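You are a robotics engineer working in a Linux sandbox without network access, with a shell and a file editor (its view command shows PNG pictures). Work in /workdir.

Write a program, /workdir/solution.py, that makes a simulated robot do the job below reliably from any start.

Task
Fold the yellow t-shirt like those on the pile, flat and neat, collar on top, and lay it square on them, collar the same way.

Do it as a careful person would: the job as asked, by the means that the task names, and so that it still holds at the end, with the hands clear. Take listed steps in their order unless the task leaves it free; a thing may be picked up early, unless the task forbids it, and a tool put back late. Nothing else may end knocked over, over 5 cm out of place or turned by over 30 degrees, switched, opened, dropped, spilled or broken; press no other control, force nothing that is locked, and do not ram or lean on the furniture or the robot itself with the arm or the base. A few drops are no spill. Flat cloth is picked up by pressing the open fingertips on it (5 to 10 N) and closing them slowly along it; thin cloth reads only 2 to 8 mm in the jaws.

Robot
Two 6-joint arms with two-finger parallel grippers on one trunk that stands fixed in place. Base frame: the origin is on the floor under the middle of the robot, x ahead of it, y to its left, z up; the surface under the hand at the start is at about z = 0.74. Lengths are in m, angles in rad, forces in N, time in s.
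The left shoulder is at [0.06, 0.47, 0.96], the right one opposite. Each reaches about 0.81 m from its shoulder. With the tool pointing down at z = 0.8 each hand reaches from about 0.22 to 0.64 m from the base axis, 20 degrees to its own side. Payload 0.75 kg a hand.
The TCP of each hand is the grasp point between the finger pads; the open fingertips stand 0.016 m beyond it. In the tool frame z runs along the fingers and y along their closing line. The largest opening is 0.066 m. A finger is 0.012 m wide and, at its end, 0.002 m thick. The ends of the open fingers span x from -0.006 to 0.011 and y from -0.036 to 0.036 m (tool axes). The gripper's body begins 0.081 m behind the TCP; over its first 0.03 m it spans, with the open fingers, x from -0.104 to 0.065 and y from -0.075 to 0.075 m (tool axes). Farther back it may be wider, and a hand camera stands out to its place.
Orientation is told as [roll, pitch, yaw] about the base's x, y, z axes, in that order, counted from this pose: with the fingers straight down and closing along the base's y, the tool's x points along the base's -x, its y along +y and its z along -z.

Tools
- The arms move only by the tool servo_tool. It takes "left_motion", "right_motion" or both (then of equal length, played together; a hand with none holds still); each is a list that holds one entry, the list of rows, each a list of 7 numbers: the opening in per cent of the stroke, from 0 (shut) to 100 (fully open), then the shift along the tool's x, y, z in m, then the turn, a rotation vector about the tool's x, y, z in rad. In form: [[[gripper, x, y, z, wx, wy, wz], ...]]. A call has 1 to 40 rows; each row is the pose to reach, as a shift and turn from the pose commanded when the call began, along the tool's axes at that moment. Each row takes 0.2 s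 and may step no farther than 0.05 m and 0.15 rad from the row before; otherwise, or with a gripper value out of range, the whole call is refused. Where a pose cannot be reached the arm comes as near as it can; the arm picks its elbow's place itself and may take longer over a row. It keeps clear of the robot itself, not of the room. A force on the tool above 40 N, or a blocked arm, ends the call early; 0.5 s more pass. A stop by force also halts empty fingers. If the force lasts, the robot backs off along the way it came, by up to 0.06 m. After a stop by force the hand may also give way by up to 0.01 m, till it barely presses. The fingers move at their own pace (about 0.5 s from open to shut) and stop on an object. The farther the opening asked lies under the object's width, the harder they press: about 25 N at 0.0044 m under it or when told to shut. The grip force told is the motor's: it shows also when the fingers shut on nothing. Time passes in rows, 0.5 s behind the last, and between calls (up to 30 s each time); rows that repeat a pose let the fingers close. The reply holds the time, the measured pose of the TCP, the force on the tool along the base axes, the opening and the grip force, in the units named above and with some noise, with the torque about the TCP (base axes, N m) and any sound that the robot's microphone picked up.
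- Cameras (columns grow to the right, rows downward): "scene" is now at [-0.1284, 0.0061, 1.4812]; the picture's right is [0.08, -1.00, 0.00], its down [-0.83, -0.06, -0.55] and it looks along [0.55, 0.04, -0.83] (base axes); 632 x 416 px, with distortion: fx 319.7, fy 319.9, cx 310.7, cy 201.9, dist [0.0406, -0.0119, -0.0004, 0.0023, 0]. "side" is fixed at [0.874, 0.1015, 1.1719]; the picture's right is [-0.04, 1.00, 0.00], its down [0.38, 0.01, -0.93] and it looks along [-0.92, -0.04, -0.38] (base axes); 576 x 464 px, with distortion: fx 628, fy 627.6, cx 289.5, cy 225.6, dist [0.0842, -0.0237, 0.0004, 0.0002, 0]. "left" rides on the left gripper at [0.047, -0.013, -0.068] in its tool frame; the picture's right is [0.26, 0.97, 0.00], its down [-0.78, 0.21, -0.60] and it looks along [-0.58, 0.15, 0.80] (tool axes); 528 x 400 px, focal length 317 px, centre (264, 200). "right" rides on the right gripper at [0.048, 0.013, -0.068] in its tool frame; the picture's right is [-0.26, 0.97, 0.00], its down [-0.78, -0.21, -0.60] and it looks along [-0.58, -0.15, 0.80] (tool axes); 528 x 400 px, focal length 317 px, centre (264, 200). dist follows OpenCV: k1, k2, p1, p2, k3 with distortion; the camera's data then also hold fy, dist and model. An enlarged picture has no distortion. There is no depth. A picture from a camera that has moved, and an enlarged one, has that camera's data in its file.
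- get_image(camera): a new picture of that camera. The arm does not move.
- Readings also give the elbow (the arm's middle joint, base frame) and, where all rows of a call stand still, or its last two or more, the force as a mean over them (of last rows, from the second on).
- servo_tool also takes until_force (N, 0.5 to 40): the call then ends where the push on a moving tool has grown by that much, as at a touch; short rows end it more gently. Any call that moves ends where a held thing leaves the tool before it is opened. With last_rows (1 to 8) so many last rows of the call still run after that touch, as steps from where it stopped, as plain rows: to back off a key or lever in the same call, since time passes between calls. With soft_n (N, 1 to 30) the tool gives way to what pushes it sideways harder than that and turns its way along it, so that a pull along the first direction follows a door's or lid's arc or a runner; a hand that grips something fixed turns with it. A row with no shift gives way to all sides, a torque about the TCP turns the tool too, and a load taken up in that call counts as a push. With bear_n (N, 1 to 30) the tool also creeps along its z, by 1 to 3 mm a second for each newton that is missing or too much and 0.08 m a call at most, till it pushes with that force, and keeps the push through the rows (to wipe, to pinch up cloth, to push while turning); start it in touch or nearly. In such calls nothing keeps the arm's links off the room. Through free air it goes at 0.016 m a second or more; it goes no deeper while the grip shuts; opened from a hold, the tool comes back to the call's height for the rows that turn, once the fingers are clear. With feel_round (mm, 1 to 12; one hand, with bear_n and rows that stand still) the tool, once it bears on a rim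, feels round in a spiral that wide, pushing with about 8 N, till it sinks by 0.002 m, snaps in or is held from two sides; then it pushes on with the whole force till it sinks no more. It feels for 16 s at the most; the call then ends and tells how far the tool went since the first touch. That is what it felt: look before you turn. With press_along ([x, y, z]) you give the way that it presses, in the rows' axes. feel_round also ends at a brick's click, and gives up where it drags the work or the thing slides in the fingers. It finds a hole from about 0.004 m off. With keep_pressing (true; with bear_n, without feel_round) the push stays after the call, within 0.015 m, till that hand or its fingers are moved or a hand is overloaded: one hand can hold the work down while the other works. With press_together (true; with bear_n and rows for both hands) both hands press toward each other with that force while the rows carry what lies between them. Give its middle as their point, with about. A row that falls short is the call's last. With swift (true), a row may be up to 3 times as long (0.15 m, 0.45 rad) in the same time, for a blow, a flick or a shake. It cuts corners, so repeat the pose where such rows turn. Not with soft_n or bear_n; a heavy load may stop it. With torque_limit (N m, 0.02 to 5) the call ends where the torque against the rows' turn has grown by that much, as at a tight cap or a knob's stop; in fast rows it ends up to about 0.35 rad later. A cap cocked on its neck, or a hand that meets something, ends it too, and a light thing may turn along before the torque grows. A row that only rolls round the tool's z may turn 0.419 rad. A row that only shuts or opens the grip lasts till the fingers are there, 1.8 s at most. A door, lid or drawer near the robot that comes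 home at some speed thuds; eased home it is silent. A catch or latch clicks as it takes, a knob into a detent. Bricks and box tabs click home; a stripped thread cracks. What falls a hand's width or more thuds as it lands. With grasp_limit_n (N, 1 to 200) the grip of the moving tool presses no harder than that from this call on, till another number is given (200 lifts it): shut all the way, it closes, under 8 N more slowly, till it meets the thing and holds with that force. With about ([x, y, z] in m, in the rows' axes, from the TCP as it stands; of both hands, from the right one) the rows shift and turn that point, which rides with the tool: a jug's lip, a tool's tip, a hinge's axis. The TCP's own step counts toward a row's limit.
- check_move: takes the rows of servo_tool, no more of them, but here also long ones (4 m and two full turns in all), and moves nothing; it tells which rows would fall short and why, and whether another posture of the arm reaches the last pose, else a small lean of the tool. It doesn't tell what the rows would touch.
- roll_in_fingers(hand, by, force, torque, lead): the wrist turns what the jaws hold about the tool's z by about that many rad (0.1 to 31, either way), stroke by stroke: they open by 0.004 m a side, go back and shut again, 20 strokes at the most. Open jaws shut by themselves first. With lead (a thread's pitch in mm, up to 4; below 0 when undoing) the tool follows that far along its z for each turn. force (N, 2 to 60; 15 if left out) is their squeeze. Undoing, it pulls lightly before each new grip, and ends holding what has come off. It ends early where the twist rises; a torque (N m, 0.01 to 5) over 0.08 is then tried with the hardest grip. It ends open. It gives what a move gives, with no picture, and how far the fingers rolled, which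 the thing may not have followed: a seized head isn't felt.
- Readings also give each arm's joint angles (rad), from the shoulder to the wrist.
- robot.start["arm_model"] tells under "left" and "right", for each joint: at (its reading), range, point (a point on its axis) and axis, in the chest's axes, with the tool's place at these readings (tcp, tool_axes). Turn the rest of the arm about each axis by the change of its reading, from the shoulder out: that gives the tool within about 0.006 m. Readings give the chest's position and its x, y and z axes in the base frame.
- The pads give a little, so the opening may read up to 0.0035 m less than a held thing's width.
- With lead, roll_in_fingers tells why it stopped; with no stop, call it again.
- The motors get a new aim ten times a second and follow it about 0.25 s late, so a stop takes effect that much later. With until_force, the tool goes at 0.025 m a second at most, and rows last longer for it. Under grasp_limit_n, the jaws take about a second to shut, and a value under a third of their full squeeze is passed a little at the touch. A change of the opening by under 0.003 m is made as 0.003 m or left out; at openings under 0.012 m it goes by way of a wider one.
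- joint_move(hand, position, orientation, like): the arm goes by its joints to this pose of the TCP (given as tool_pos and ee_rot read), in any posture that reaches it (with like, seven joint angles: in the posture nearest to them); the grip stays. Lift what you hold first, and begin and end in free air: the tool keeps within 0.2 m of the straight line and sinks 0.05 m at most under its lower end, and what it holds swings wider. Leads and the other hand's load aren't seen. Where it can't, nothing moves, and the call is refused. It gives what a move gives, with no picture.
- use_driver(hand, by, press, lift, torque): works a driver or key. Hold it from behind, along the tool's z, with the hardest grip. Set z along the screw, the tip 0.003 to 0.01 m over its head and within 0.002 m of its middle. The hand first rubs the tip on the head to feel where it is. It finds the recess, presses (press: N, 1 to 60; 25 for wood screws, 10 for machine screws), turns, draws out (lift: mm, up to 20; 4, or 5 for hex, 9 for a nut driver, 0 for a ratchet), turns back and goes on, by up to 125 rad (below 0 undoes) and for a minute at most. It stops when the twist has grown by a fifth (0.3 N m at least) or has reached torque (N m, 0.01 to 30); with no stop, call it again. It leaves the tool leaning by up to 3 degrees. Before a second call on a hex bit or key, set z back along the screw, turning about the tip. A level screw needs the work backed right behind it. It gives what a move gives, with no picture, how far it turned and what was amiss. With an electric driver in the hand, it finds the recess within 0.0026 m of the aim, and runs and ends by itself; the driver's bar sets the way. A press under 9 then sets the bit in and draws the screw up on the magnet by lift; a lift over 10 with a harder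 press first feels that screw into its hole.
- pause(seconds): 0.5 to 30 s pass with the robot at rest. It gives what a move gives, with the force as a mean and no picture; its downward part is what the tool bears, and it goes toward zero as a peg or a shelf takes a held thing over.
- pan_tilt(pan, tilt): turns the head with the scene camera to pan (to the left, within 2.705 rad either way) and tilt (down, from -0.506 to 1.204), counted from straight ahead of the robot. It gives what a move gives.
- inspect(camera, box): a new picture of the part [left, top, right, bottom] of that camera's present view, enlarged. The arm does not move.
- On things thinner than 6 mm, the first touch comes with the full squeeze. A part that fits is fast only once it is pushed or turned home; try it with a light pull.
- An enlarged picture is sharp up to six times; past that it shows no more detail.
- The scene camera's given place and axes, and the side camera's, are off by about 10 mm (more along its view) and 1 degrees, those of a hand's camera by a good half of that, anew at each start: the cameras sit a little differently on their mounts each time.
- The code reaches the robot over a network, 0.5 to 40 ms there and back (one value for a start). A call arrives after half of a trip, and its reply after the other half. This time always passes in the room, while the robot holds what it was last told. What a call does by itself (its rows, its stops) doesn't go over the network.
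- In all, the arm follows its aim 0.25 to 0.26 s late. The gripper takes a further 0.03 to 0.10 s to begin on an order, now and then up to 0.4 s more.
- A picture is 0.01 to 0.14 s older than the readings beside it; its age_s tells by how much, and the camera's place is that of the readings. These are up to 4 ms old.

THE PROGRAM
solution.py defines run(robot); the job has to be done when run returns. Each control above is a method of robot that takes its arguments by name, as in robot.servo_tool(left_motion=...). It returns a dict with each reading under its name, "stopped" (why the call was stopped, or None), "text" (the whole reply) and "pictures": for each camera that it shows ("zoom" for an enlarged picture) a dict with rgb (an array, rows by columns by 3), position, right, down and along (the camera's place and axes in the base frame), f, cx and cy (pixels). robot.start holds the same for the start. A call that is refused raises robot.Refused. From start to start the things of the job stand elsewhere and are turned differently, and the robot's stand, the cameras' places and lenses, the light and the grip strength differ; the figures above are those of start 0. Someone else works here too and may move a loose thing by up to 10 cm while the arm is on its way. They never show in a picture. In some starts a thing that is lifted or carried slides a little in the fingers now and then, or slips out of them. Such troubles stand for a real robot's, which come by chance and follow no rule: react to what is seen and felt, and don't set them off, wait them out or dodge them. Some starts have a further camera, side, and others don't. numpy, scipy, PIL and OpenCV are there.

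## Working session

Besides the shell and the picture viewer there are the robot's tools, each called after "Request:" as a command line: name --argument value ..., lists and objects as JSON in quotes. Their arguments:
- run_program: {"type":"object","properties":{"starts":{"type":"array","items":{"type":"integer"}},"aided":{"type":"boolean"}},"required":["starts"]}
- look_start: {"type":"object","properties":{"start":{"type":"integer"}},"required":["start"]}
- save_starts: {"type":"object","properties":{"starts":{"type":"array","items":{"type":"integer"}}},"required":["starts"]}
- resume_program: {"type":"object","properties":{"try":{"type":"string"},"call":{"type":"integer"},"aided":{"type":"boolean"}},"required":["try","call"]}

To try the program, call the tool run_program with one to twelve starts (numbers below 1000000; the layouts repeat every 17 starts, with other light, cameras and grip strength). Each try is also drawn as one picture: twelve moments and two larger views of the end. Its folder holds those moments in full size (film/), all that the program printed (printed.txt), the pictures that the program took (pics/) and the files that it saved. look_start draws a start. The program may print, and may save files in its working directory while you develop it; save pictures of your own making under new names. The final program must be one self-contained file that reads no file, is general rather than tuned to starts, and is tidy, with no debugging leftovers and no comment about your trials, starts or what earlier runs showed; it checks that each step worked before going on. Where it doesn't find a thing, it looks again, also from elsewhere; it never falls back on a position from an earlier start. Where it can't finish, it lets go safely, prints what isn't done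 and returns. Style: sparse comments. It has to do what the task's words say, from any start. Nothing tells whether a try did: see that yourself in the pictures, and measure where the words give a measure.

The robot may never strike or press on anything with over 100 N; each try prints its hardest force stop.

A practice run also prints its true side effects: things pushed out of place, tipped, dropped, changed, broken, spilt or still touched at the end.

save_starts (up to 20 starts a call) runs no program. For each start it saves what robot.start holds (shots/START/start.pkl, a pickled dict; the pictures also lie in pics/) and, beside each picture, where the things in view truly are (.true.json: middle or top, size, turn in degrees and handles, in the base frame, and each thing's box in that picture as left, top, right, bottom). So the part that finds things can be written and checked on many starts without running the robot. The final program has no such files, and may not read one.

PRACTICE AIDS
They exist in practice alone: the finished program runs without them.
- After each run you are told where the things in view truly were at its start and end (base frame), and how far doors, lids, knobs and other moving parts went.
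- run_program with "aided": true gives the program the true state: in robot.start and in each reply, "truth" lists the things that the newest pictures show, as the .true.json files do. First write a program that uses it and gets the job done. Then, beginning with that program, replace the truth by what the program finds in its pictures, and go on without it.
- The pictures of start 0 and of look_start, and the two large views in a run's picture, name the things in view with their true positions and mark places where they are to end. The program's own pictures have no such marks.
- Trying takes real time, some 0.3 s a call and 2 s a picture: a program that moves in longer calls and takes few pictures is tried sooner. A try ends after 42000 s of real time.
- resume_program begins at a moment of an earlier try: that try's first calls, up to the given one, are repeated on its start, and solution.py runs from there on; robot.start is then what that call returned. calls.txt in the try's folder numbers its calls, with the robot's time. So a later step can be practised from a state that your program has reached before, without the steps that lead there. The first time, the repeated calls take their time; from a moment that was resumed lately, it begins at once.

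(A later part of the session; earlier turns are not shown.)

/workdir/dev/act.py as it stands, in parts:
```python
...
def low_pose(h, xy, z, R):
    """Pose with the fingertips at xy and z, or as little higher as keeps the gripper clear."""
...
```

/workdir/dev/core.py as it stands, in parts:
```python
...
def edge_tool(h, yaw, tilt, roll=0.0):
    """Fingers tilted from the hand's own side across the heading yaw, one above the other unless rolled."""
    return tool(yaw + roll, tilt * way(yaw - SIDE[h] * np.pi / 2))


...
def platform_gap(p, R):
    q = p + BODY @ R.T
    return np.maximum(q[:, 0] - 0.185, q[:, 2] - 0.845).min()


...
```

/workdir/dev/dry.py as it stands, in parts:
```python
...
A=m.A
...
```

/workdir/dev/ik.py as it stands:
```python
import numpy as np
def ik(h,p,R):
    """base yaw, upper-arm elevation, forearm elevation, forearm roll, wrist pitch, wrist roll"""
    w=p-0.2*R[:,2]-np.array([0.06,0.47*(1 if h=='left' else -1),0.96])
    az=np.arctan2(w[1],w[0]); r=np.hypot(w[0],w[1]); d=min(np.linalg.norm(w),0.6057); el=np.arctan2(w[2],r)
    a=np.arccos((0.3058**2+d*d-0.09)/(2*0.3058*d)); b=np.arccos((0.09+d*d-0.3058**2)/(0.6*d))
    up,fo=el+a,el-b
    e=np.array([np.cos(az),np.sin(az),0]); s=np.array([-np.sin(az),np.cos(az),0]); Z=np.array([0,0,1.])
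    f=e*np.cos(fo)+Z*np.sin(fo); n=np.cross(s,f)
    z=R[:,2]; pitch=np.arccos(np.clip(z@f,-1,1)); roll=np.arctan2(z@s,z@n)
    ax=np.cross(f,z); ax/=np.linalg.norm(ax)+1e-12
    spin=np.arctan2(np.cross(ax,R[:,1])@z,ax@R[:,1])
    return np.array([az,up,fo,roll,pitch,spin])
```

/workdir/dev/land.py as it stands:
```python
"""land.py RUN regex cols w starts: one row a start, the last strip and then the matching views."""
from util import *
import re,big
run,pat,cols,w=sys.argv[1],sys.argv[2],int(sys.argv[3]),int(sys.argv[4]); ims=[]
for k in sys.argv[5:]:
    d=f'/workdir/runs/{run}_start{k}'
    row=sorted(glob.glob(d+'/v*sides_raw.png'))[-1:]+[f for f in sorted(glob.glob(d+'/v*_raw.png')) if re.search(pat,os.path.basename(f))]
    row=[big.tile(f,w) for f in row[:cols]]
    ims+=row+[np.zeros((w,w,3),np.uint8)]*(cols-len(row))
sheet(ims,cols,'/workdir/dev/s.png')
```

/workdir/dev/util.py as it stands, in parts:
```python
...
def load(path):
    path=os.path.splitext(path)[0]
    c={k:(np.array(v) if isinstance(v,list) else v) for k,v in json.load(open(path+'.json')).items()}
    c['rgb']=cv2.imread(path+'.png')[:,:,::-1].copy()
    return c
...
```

View /workdir/dev/s.png

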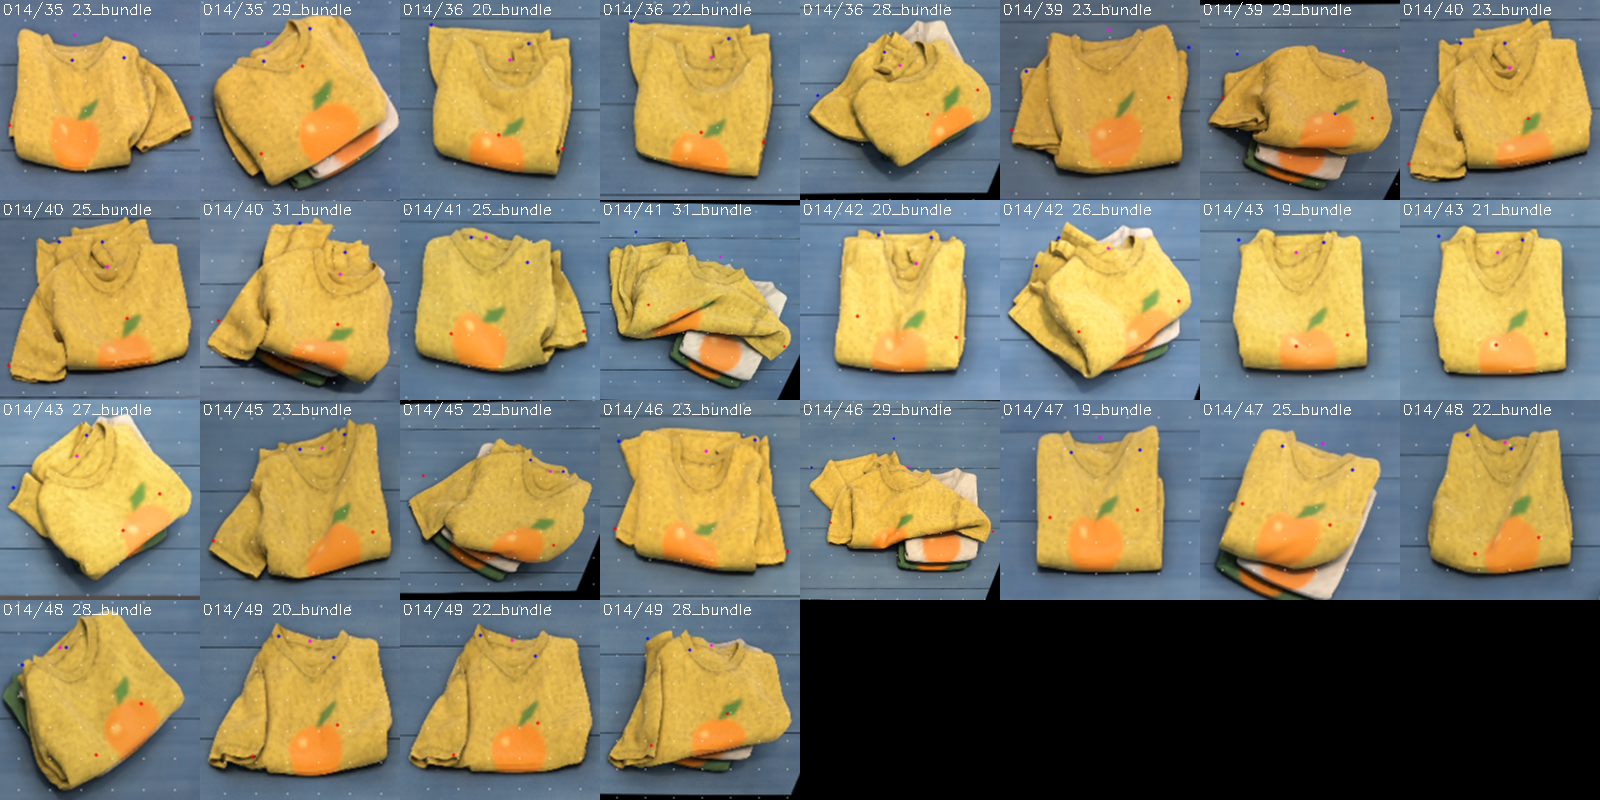

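```bash
cd /workdir/dev; tail -45 /workdir/runs/014_start43/calls.txt | cut -c1-150; grep -nE '^(v[0-9]|nipped|down|bundle)' /workdir/runs/014_start43/log.txt | tail -24 | cut -c1-120; cat x.py | head -40; cat dry.py; cat fake.py | head -80
```

```text
139 134.6 s servo_tool
140 135.5 s servo_tool
141 135.5 s get_image
142 135.6 s inspect
143 135.7 s get_image
144 135.8 s inspect
145 135.8 s check_move
146 135.8 s inspect
147 135.9 s get_image
148 137.9 s servo_tool
149 139.0 s servo_tool
150 140.7 s servo_tool
151 143.0 s servo_tool
152 144.1 s servo_tool
153 144.8 s servo_tool
154 147.0 s servo_tool
155 147.0 s get_image
156 147.1 s inspect
157 147.1 s check_move
158 147.2 s inspect
159 147.2 s get_image
160 149.4 s servo_tool
161 151.0 s servo_tool
162 153.9 s servo_tool
163 156.4 s servo_tool
164 156.4 s inspect
165 156.4 s get_image
166 158.5 s servo_tool
167 158.5 s inspect
168 158.5 s get_image
169 158.5 s get_image
170 158.6 s inspect
171 158.7 s check_move
172 159.8 s servo_tool
173 160.5 s servo_tool
174 160.5 s get_image
175 160.6 s inspect
176 160.7 s check_move
177 162.6 s servo_tool
178 163.9 s servo_tool
179 163.9 s get_image
180 163.9 s inspect
181 164.0 s check_move
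182 164.0 s inspect
183 164.1 s get_image
98:v13_landedM area 0.0479
101:v14_landedH area 0.0481
104:v15_landedN area 0.0464
107:v16_landedL area 0.0446
110:v17_landedF area 0.0446
113:v18_landed
115:v19_bundle area 0.0428
116:bundle [0.62  0.015] 0 [0.22 0.21] on pile [0.332 0.181] -25
118:v20_bundle
119:down t=139.0 real=3353  
121:down t=144.1 real=3425  
123:down t=144.8 real=3453  
126:v21_bundle area 0.0445
127:bundle [0.611 0.015] 0 [0.234 0.21 ] on pile [0.324 0.184] -25
129:v22_bundle
130:down t=151.0 real=3512  
132:nipped t=153.9 real=3607  
138:v23_towing
142:v24_towing
144:v25_short area 0.0494
148:v26_there area 0.0475
151:v27_bundle area 0.0470
152:bundle [ 0.361 -0.269] 43 [0.229 0.232] on pile [-0.023  0.034] 18
154:v28_bundle


def can(h, xy):
    return pinch_pose(h, xy, 0.0)[2]

def two(job, view, P, Q, tag):
    ends = sorted([P, Q], key=lambda p: -p[1])
    holds = {}
    for h, p in zip(HANDS, ends):
        q = view.hold_near(p)
        d = unit(p - view.points[np.linalg.norm(view.points - p, axis=1) < 0.05].mean(0))
        holds[h] = (q, heading(d))
        log('hold', h, q, 'slack', can(h, q))
    keep(job, view, tag, [v[0] for v in holds.values()])
    if min(can(h, holds[h][0]) for h in HANDS) < -0.005 or np.linalg.norm(P - Q) < 0.17:
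        log('pair out of reach'); return False
    ok = job.pinch(holds)
    if not all(ok.values()):
        log('missed', ok); job.let_go(HANDS); return False
    return True

def lay(job, fling, drop):
    a = job.arms
    y = 0.14
    z = TABLE + drop + 0.06
    span = job.stretch(A(0.36 if fling else 0.55, y), z) + 0.008
    st(a, 'stretched'); shot(job, 'held')
    if fling:
        legs = [{**job.pair(A(0.6, y), z, span), 'rows': 2, 'step': 0.145}, {**job.pair(A(0.56, y), z - 0.11, span), 'step': 0.145},
                {**job.pair(A(0.47, y), z - 0.22, span), 'step': 0.145}, {**job.pair(A(0.37, y), 0.84, span), 'step': 0.1},
                {**job.pair(A(0.29, y), 0.785, span), 'step': 0.05}]
        a.go(legs, swift=True)
    else:
        legs = [job.pair(A(0.64, y), z - 0.04, span)] + [job.pair(p[:2], p[2], span) for p in job.trail(A(0.64, y), A(0.28, y), drop)]
        a.go(legs, step=0.06, swift=True)
    st(a, 'laid')
    ends = [a.pos(h)[:2] for h in HANDS]
    job.let_go(HANDS)
    return ends

"""Dry run of the stages on drawn views."""
import sys,os; sys.path.insert(0,'/workdir/dev')
from fake import *
import cv2
os.makedirs('/tmp/fake',exist_ok=True); os.chdir('/tmp/fake')
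sp=importlib.util.spec_from_file_location('sol','/workdir/solution.py'); m=importlib.util.module_from_spec(sp); sp.loader.exec_module(m)
A=m.A
m.shot=lambda *a:None; m.hand_shot=m.shot; m.keep=lambda *a:None; m.st=lambda *a:None
def draw(poly):
    im=np.zeros((m.ROWS,m.COLS,3),np.uint8); im[:]=(80,110,150); cv2.fillPoly(im,[np.round(m.to_px(poly)).astype(np.int32)],(220,180,60))
    return m.View(im.astype(np.float32),np.ones(im.shape[:2],bool))
def mk(k,variant=0):
    f=Fake(k); f.mod=m; m.VARIANT=variant
    j=m.Job.__new__(m.Job); m.Hands.__init__(j,f); j.eyes.left_edge=0.6; j.inset=0.016
    T=[t for t in json.load(open(f'/workdir/shots/{k}/pics/000_scene.true.json'))['things'] if 'white' in t['name']][0]
    p=m.Pile.__new__(m.Pile); p.found=True; p.z=0.78; p.frame=m.Frame(T['centre'][:2],np.radians(T['yaw']+90)); p.size=A(0.22,0.18); p.corners=p.frame(m.BOX*p.size)
    j.pile=p; j.eyes.pile=lambda z:p
    return j
def stage(n,j): print('--',n,round(j.robot.r['t'],1))
def box(a,b,w=0.095): return A([a,w],[b,w],[b,-w],[a,-w])
if __name__=='__main__':
  m.log=lambda *a: print('      ',*a) if a[0] in ('tow','miss','bundle','half','hem end') else None
  for arg in sys.argv[1:]:
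    k,var=map(int,arg.split(':'))
    j=mk(k,var); near,far=j.lane(); print('=====',k,var,'lane',near,far)
    v=draw(A([0.3,0.0],[0.5,0.0],[0.5,0.2],[0.3,0.2])); j.eyes.shirt=lambda z=0:v
    if arg==sys.argv[1]:
      stage('draw',j); j.draw_out(v,j.loose_tip(v,[])); j.pinch({'right':(A(0.33,0.04),-2.0)},v.centre); stage('lay',j); j.lay_out(0.33); print(j.next_corners(v),j.loose_tip(v,['ends']),j.loose_tip(v,['drawn']*2))
      stage('sleeves',j); j.pinch({'right':(A(0.53,-0.06),-0.8),'left':(A(0.27,0.3),1.9)},v.centre); j.lay_out(0.42)
    fr=m.Frame((0.11,0.05),np.pi); v=draw(fr(m.SHAPE)); hands=j.hem_corners(v)
    j.front_faces_me=lambda:arg==sys.argv[1]
    v1=draw(m.Frame((0.39,-0.02),1.75)(m.SHAPE+A(0.4,0))); j.eyes.shirt=lambda z=0:v1
    stage('hem',j); j.lay_by_hem(v,hands)
    fr=m.Frame(far-0.405*m.unit(far-near),m.heading(near-far)); v=draw(fr(m.SHAPE*(1,1))); print(j.lies_flat(v).origin)
    strip=draw(fr(box(0.0,-0.415))); one=draw(fr(np.c_[m.SHAPE[:,0],m.SHAPE[:,1].clip(-0.095,0.2)])); vs=[draw(fr(m.SHAPE.clip(-1,0.2))),one,one,strip,strip]; j.eyes.shirt=lambda z=0:vs.pop(0)
    stage('sides',j); v,fr=j.fold_sides(fr)
    vs=[draw(fr(box(-0.05,-0.4)))]+[draw(fr(box(-0.2,-0.42)))]*12; stage('half',j); j.fold_half(v,fr)
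    cur=[m.Frame(fr(A(-0.31,0)),fr.angle+np.pi)]; j.eyes.shirt=lambda z=0:draw(cur[0](m.BOX*m.FOLDED))
    un=j.unclasp
    def un2(*a): un(*a); cur[0]=m.Frame(j.pile.frame(A(*np.random.randn(2))*0.02),j.pile.frame.angle+0.15*np.random.randn())
    j.unclasp=un2
    stage('stack',j); j.stack(cur[0].angle); stage('end',j)
"""Dry run of a program against a robot that only checks the rows' limits."""
import sys,pickle,json,numpy as np,importlib.util
from scipy.spatial.transform import Rotation as Rot
sys.path.insert(0,'/workdir/dev')
from ik import ik
DOWN=np.diag([-1.,1,-1])
from scipy.spatial import cKDTree
def blk(x,y,z): return np.stack(np.meshgrid(*[np.linspace(a,b,max(2,int((b-a)/0.012)+1)) for a,b in(x,y,z)]),-1).reshape(-1,3)
PTS=np.vstack([blk((-0.104,0.065),(-0.03,0.03),(-0.13,-0.081)),blk((-0.04,0.02),(-0.075,0.075),(-0.11,-0.081)),blk((0.025,0.075),(-0.03,0.03),(-0.1,-0.055)),blk((-0.03,0.03),(-0.03,0.03),(-0.22,-0.13)),blk((-0.008,0.011),(-0.02,0.02),(-0.08,0.016))])
def gap(a,b):
    if np.linalg.norm(a[0]-b[0])>0.36: return 1
    return cKDTree(a[0]+PTS@a[1].T).query(b[0]+PTS@b[1].T)[0].min()
class Fake:
    class Refused(Exception): pass
    def __init__(s,k):
        s.start=pickle.load(open(f'/workdir/shots/{k}/start.pkl','rb'))
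        s.start['truth']=json.load(open(f'/workdir/shots/{k}/pics/000_scene.true.json'))['things']
        s.j={}; s.r=dict(s.start); s.r['text']=''
    def servo_tool(s,**kw):
        track={}; r=s.r=dict(s.r); m=3 if kw.get('swift') else 1
        for h in('left','right'):
            if h+'_motion' in kw:
                rows=np.array(kw[h+'_motion'][0]); assert len(rows)<=40; json.dumps(kw)
                assert (rows[:,0]>=0).all() and (rows[:,0]<=100).all()
                z=np.vstack([np.zeros(7),rows])
                assert np.linalg.norm(np.diff(z[:,1:4],axis=0),axis=1).max()<=0.05*m
                Q=Rot.from_rotvec(z[:,4:]); assert (Q[:-1].inv()*Q[1:]).magnitude().max()<=0.15*m
                if np.linalg.norm(np.diff(z[:,4:],axis=0),axis=1).max()>0.15*m: print('rotvec diff',np.linalg.norm(np.diff(z[:,4:],axis=0),axis=1).max())
                R=Rot.from_euler('xyz',r[h+'_ee_rot']).as_matrix()@DOWN
                for q in rows:
                    sl=s.mod.slack(h,r[h+'_tool_pos']+R@q[1:4],R@Rot.from_rotvec(q[4:]).as_matrix())
                    P=r[h+'_tool_pos']+R@q[1:4]; M=R@Rot.from_rotvec(q[4:]).as_matrix(); track.setdefault(h,[]).append((P,M)); j=ik(h,P,M); j0=s.j.get(h,j); s.j[h]=j
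                    if j[4]<0.25 or j[4]>2.15 or abs(j[5])>2.95 or abs(j[3])>2.5 or np.abs(j-j0).max()>0.62: print('JOINT',h,P.round(3),j.round(2),np.abs(j-j0).max().round(2))
                    low=min((P+M@np.array([x,y,-0.075]))[2] for x in(-0.104,0.075) for y in(-0.075,0.075) if abs(x)<1) if 0 else min((P+M@np.array(c))[2] for c in([0.075,0.03,-0.06],[0.075,-0.03,-0.06],[-0.104,0.03,-0.081],[-0.104,-0.03,-0.081],[0.02,0.075,-0.081],[0.02,-0.075,-0.081],[-0.04,0.075,-0.081],[-0.04,-0.075,-0.081]))
                    if low<0.742: print('LOW',h,P.round(3),low.round(3))
                    if sl<-0.008: print('OUT OF REACH',h,(r[h+'_tool_pos']+R@q[1:4]).round(3),sl)
                r[h+'_tool_pos']=(r[h+'_tool_pos']+R@rows[-1,1:4]).round(4).tolist()
                r[h+'_ee_rot']=Rot.from_matrix(R@Q[-1].as_matrix()@DOWN).as_euler('xyz').tolist()
                r[h+'_width']=max(0.005,rows[-1,0]*0.00066); n=len(rows)
        for i in range(n):
            g=gap(*[track[h][i] if h in track else (np.array(r[h+'_tool_pos']),Rot.from_euler('xyz',r[h+'_ee_rot']).as_matrix()@DOWN) for h in('left','right')])
            if g<0.035: print('HANDS CLOSE',round(g,3),[track[h][i][0].round(3) for h in track])
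        for h in('left','right'): r[h+'_force']=[0,0,10]
        r['t']+=0.2*n+0.5
        return r
    def inspect(s,**kw):
        r=dict(s.r); r['pictures']={'zoom':s.start['pictures']['scene']}; return r
    def __getattr__(s,n): return lambda **kw:s.r
if __name__=='__main__':
    import os; os.makedirs('/tmp/fake',exist_ok=True); os.chdir('/tmp/fake')
    sp=importlib.util.spec_from_file_location('sol','/workdir/solution.py'); m=importlib.util.module_from_spec(sp); sp.loader.exec_module(m)
    for k in sys.argv[1:]:
        f=Fake(int(k)); f.mod=m; m.run(f)
```

```bash
cd /workdir/dev; python3 land.py 014 'landed[A-Z]' 7 150 35 36 39 40 41 42 43 45 46 47 48 49
```

```text
(no output)
```

View /workdir/dev/s.png

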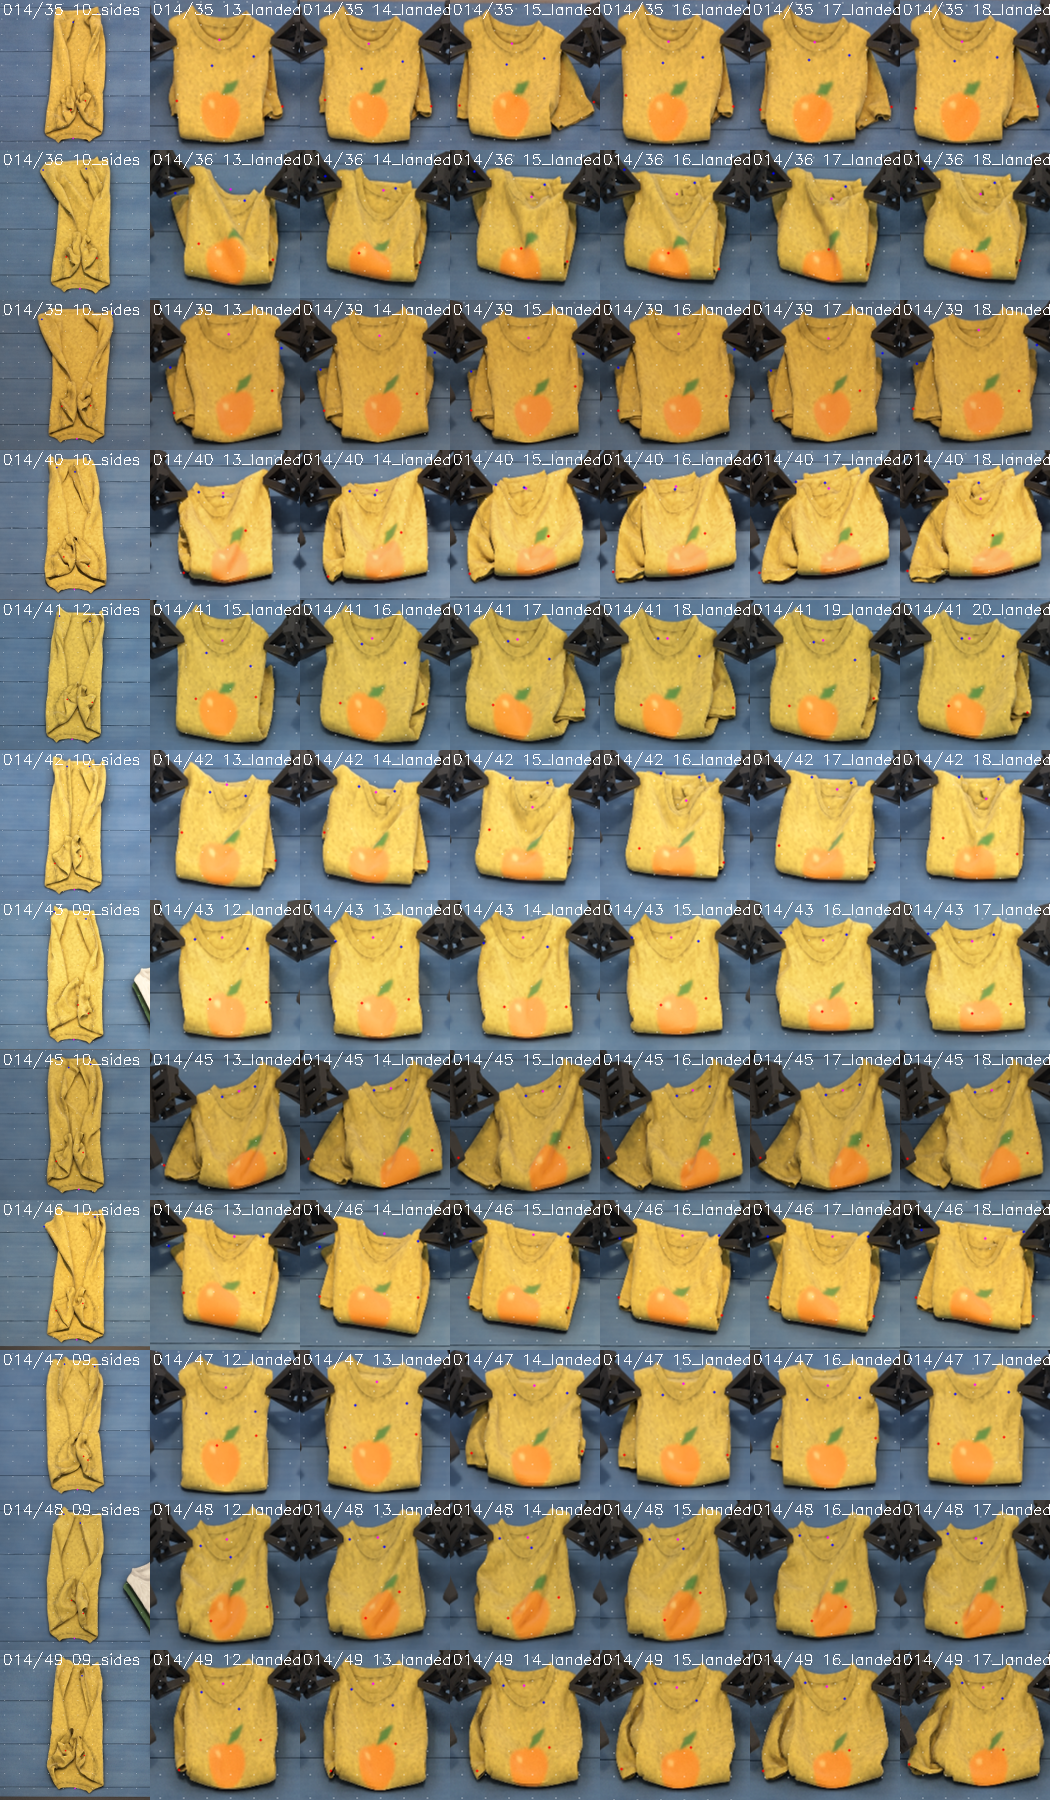

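```bash
cd /workdir/dev; cat > /tmp/j7.py <<'E'
import sys; sys.path.insert(0,'/workdir/dev')
from dry import *
from ik import ik
h='left'
for name,x0,x1,r0,r1 in (('A',0.3,0.65,0,2.75),('B0',0.63,0.29,0,-2.75),('Bpi',0.63,0.29,np.pi,0.39),('flip',0.29,0.42,0,2.75),('flip-pi',0.29,0.42,-np.pi,-0.39)):
  print(name)
  for t in (0,.25,.5,.75,1):
    R=m.edge_tool(h,0,0.9+0.1*t+0.3*np.sin(np.pi*t) if t else 0.65,r0+(r1-r0)*t)
    p,R2=m.low_pose(h,A(x0+(x1-x0)*t,0.08),0.765+0.15*np.sin(np.pi*t),R)
    print('  ',t,p.round(3),ik(h,p,R2).round(2),'lean',Rot.from_matrix(R.T@R2).magnitude().round(2),'plat',m.platform_gap(p,R2).round(3))
E
python3 /tmp/j7.py; grep -nE '^(v[0-9]|nipped|down|shut|bundle|refit|   profile)' /workdir/runs/014_start43/log.txt | sed -n 14,45p | cut -c1-120; sed -n 95,118p /workdir/runs/014_start43/calls.txt; cat /workdir/runs/014_start43/v09_sides.json | head -c 1500
```

```text
A
50:refit [0.265 0.002] -178.8
51:   profile left [152, 211, 232, 214, 177, 118, 95, 76]
52:   profile right [159, 186, 184, 175, 122, 103, 84, 71]
53:down t=71.2 real=1692  
55:shut t=73.1 real=1748  
58:v06_flap area 0.0635
62:v07_sides area 0.0875
63:   profile left [88, 90, 89, 87, 89, 88, 85, 77]
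64:   profile right [157, 184, 185, 177, 122, 103, 84, 71]
65:down t=83.4 real=1923  
67:shut t=85.3 real=1995  
70:v08_flap area 0.0592
74:v09_sides area 0.0735
75:   profile left [96, 98, 95, 92, 93, 90, 85, 78]
76:   profile right [84, 83, 83, 88, 91, 91, 84, 75]
77:down t=95.0 real=2151  
80:down t=96.2 real=2158  
83:down t=96.9 real=2160  
86:nipped t=99.8 real=2226  
90:v10_raised
92:v11_raised area 0.0442
95:v12_landedG area 0.0474
98:v13_landedM area 0.0479
101:v14_landedH area 0.0481
104:v15_landedN area 0.0464
107:v16_landedL area 0.0446
110:v17_landedF area 0.0446
113:v18_landed
115:v19_bundle area 0.0428
116:bundle [0.62  0.015] 0 [0.22 0.21] on pile [0.332 0.181] -25
118:v20_bundle
119:down t=139.0 real=3353  
95 92.1 s check_move
96 94.0 s servo_tool
97 95.0 s servo_tool
98 96.2 s servo_tool
99 96.9 s servo_tool
100 99.8 s servo_tool
101 101.5 s servo_tool
102 101.5 s inspect
103 101.5 s get_image
104 101.5 s get_image
105 101.6 s inspect
106 101.6 s check_move
107 104.5 s servo_tool
108 104.5 s get_image
109 104.5 s inspect
110 104.6 s check_move
111 107.1 s servo_tool
112 110.0 s servo_tool
113 110.0 s get_image
114 110.1 s inspect
115 110.2 s check_move
116 112.7 s servo_tool
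117 115.4 s servo_tool
118 115.4 s get_image
{"truth": {"name": "yellow t-shirt", "centre": [0.45, 0.008, 0.749], "corners": [[0.265, -0.081, 0.749], [0.667, -0.052, 0.752], [0.675, 0.077, 0.761], [0.263, 0.093, 0.745]], "top_z": 0.781, "own_corners": [[0.675, 0.077, 0.761], [0.651, -0.027, 0.762], [0.341, -0.034, 0.762], [0.369, 0.0, 0.747]], "lies_open": 0.5, "neck": [0.255, 0.014, 0.742]}, "all": [{"name": "yellow t-shirt", "centre": [0.45, 0.008, 0.749], "corners": [[0.265, -0.081, 0.749], [0.667, -0.052, 0.752], [0.675, 0.077, 0.761], [0.263, 0.093, 0.745]], "top_z": 0.781, "own_corners": [[0.675, 0.077, 0.761], [0.651, -0.027, 0.762], [0.341, -0.034, 0.762], [0.369, 0.0, 0.747]], "lies_open": 0.5, "neck": [0.255, 0.014, 0.742]}, {"name": "folded white t-shirt", "centre": [0.387, -0.295, 0.771], "size": [0.189, 0.229, 0.021], "yaw": -66.0, "tilt": 0, "foot_top_z": [0.761, 0.782]}, {"name": "folded green t-shirt", "centre": [0.384, -0.294, 0.75], "size": [0.189, 0.229, 0.021], "yaw": -68.0, "tilt": 0, "foot_top_z": [0.738, 0.762]}], "marks": [], "fix": [-0.007342242935052103, -0.0043008777047030535, 0.018101098370211087, 0.0011366641389435564, -0.009238225536053767, 0.004274615502018551, 0.0005082716573094616, -0.0020408927880122365, -0.00010977032917960107, 0.0025444303305482943]}Traceback (most recent call last):
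  File "/tmp/j7.py", line 10, in <module>
    print('  ',t,p.round(3),ik(h,p,R2).round(2),'lean',Rot.from_matrix(R.T@R2).magnitude().round(2),'plat',m.platform_gap(p,R2).round(3))
                                                       ^^^^^^^^^^^^^^^^^^^^^^^^^^^^^^^^^^^^^^^^^
AttributeError: 'float' object has no attribute 'round'
```

```bash
cd /workdir/dev; sed -i "s/Rot.from_matrix(R.T@R2).magnitude().round(2)/round(Rot.from_matrix(R.T@R2).magnitude(),2)/" /tmp/j7.py; python3 /tmp/j7.py
```

```text
A
   0 [0.3   0.09  0.778] [-0.82  0.87 -1.03 -1.49  0.43  0.55] lean 0.0 plat 0.04
   0.25 [0.388 0.095 0.878] [-0.53  0.88 -0.9  -1.7   0.91  0.13] lean 0.0 plat 0.125
   0.5 [0.475 0.095 0.92 ] [-0.42  0.76 -0.68 -1.57  1.05 -0.77] lean 0.0 plat 0.213
   0.75 [0.562 0.095 0.877] [-0.36  0.46 -0.5  -1.38  1.08 -1.68] lean 0.0 plat 0.293
   1 [0.645 0.093 0.788] [-0.38  0.19 -0.45 -1.27  0.77 -2.45] lean 0.28 plat 0.334
B0
   0 [0.626 0.09  0.777] [-0.44  0.2  -0.32 -0.73  0.85 -0.13] lean 0.2 plat 0.357
   0.25 [0.545 0.095 0.878] [-0.38  0.53 -0.53 -1.35  1.04  1.08] lean 0.0 plat 0.283
   0.5 [0.46  0.095 0.92 ] [-0.43  0.8  -0.71 -1.6   1.04  2.02] lean 0.0 plat 0.198
   0.75 [0.375 0.095 0.877] [-0.54  0.88 -0.95 -1.79  0.95  2.98] lean 0.0 plat 0.105
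   1 [0.29  0.093 0.774] [-0.74  0.75 -1.28 -2.12  0.82 -2.26] lean 0.0 plat -0.003
Bpi
   0 [0.626 0.09  0.777] [-0.44  0.2  -0.32 -0.73  0.85  3.02] lean 0.2 plat 0.323
   0.25 [0.545 0.095 0.878] [-0.38  0.53 -0.53 -1.35  1.04 -2.07] lean 0.0 plat 0.261
   0.5 [0.46  0.095 0.92 ] [-0.43  0.8  -0.71 -1.6   1.04 -1.12] lean 0.0 plat 0.194
   0.75 [0.375 0.095 0.877] [-0.54  0.88 -0.95 -1.79  0.95 -0.16] lean 0.0 plat 0.114
   1 [0.29  0.093 0.78 ] [-0.74  0.77 -1.26 -2.11  0.81  0.87] lean 0.0 plat 0.024
flip
   0 [0.29  0.09  0.778] [-0.85  0.88 -1.04 -1.54  0.41  0.58] lean 0.0 plat 0.03
   0.25 [0.322 0.095 0.878] [-0.64  0.99 -1.01 -1.88  0.87  0.29] lean 0.0 plat 0.074
   0.5 [0.355 0.095 0.92 ] [-0.56  1.01 -0.9  -1.82  0.98 -0.49] lean 0.0 plat 0.104
   0.75 [0.387 0.095 0.877] [-0.53  0.86 -0.93 -1.75  0.95 -1.18] lean 0.0 plat 0.118
   1 [0.42  0.093 0.78 ] [-0.52  0.62 -0.98 -1.64  0.82 -1.9 ] lean 0.0 plat 0.127
flip-pi
   0 [0.29  0.09  0.778] [-0.85  0.88 -1.04 -1.54  0.41 -2.56] lean 0.0 plat 0.001
   0.25 [0.322 0.095 0.878] [-0.64  0.99 -1.01 -1.88  0.87 -2.85] lean 0.0 plat 0.059
   0.5 [0.355 0.095 0.92 ] [-0.56  1.01 -0.9  -1.82  0.98  2.65] lean 0.0 plat 0.1
   0.75 [0.387 0.095 0.877] [-0.53  0.86 -0.93 -1.75  0.95  1.96] lean 0.0 plat 0.127
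   1 [0.42  0.093 0.774] [-0.52  0.6  -0.99 -1.65  0.82  1.26] lean 0.0 plat 0.154
```

```bash
cd /workdir/dev; cat > /tmp/j7.py <<'E'
import sys; sys.path.insert(0,'/workdir/dev')
from dry import *
from ik import ik
S=pickle.load(open('/workdir/shots/0/start.pkl','rb'))
print([j['range'] for j in S['arm_model']['left']['joints']] if 'joints' in S['arm_model']['left'] else S['arm_model']['left'])
h='left'
for x in (0.6,0.63,0.66):
 for dy in (-0.3,0,0.15,0.3,0.5):
    R=m.edge_tool(h,dy,0.65,np.pi)
    p,R2=m.low_pose(h,A(x,0.08),0.755,R)
    print(x,dy,p.round(3),ik(h,p,R2).round(2),'lean',round(Rot.from_matrix(R.T@R2).magnitude(),2),'closing',R2[:,1].round(2))
E
python3 /tmp/j7.py; cat ik.py
```

```text
{'at': [0.68714, 0.03979, 0.0, 1.57254, 0.00262, 1.54374, 0.6833], 'range': [[-3.05433, 3.05433], [-1.81514, 1.22173], [0.0, 0.0], [0.03491, 3.10669], [-3.05433, 3.05433], [-1.8326, 2.19911], [-3.05433, 3.05433]], 'point': [[0.06, 0.47, -0.0481], [0.06, 0.47, 0.0], [0.06, 0.47, 0.0], [0.1152, 0.4247, 0.2974], [0.2697, 0.2979, 0.2891], [0.3469, 0.2345, 0.2849], [0.3456, 0.2353, 0.1802]], 'axis': [[0.0, 0.0, -1.0], [0.6344, 0.773, 0.0], [0.0, 0.0, 0.0], [0.6344, 0.773, 0.0], [-0.7723, 0.6338, 0.0416], [0.6343, 0.7731, -0.0025], [0.0128, -0.0073, 0.9999]], 'slides': [False, False, False, False, False, False, False], 'tcp': [0.3444, 0.236, 0.0852], 'tool_axes': [[-0.9999, 0.003, 0.0121], [0.0031, 1.0, 0.0072], [-0.0121, 0.0073, -0.9999]]}
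0.6 -0.3 [0.599 0.09  0.767] [-0.44  0.2  -0.34 -0.75  0.97 -3.02] lean 0.25 closing [-0.23 -0.75  0.62]
0.6 0 [0.598 0.09  0.767] [-0.45  0.2  -0.33 -0.7   0.97  2.99] lean 0.07 closing [-0.   -0.78  0.62]
0.6 0.15 [0.598 0.09  0.768] [-0.46  0.22 -0.34 -0.66  0.94  2.85] lean 0.0 closing [ 0.12 -0.79  0.61]
0.6 0.3 [0.597 0.089 0.768] [-0.49  0.29 -0.42 -0.66  0.78  2.74] lean 0.0 closing [ 0.24 -0.76  0.61]
0.6 0.5 [0.595 0.088 0.768] [-0.52  0.36 -0.49 -0.6   0.59  2.54] lean 0.0 closing [ 0.38 -0.7   0.61]
0.63 -0.3 [0.626 0.091 0.766] [-0.44  0.19 -0.37 -0.8   0.8  -2.96] lean 0.4 closing [-0.24 -0.75  0.62]
0.63 0 [0.626 0.09  0.766] [-0.45  0.19 -0.36 -0.75  0.8   3.05] lean 0.22 closing [-0.01 -0.75  0.66]
0.63 0.15 [0.626 0.09  0.767] [-0.45  0.19 -0.35 -0.7   0.81  2.89] lean 0.13 closing [ 0.11 -0.75  0.65]
0.63 0.3 [0.626 0.09  0.767] [-0.47  0.2  -0.33 -0.63  0.81  2.7 ] lean 0.05 closing [ 0.23 -0.74  0.63]
0.63 0.5 [0.625 0.089 0.768] [-0.5   0.24 -0.36 -0.53  0.71  2.46] lean 0.0 closing [ 0.38 -0.7   0.61]
0.66 -0.3 [0.653 0.091 0.765] [-0.44  0.19 -0.42 -0.92  0.58 -2.84] lean 0.59 closing [-0.24 -0.74  0.62]
0.66 0 [0.653 0.09  0.765] [-0.45  0.19 -0.41 -0.87  0.59 -3.12] lean 0.4 closing [-0.02 -0.72  0.69]
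0.66 0.15 [0.653 0.09  0.765] [-0.46  0.19 -0.4  -0.81  0.59  2.99] lean 0.31 closing [ 0.09 -0.7   0.7 ]
0.66 0.3 [0.653 0.09  0.765] [-0.46  0.19 -0.39 -0.72  0.59  2.8 ] lean 0.22 closing [ 0.2  -0.69  0.7 ]
0.66 0.5 [0.653 0.089 0.766] [-0.48  0.19 -0.36 -0.57  0.6   2.5 ] lean 0.12 closing [ 0.35 -0.65  0.67]
import numpy as np
def ik(h,p,R):
    """base yaw, upper-arm elevation, forearm elevation, forearm roll, wrist pitch, wrist roll"""
    w=p-0.2*R[:,2]-np.array([0.06,0.47*(1 if h=='left' else -1),0.96])
    az=np.arctan2(w[1],w[0]); r=np.hypot(w[0],w[1]); d=min(np.linalg.norm(w),0.6057); el=np.arctan2(w[2],r)
    a=np.arccos((0.3058**2+d*d-0.09)/(2*0.3058*d)); b=np.arccos((0.09+d*d-0.3058**2)/(0.6*d))
    up,fo=el+a,el-b
    e=np.array([np.cos(az),np.sin(az),0]); s=np.array([-np.sin(az),np.cos(az),0]); Z=np.array([0,0,1.])
    f=e*np.cos(fo)+Z*np.sin(fo); n=np.cross(s,f)
    z=R[:,2]; pitch=np.arccos(np.clip(z@f,-1,1)); roll=np.arctan2(z@s,z@n)
    ax=np.cross(f,z); ax/=np.linalg.norm(ax)+1e-12
    spin=np.arctan2(np.cross(ax,R[:,1])@z,ax@R[:,1])
    return np.array([az,up,fo,roll,pitch,spin])
```

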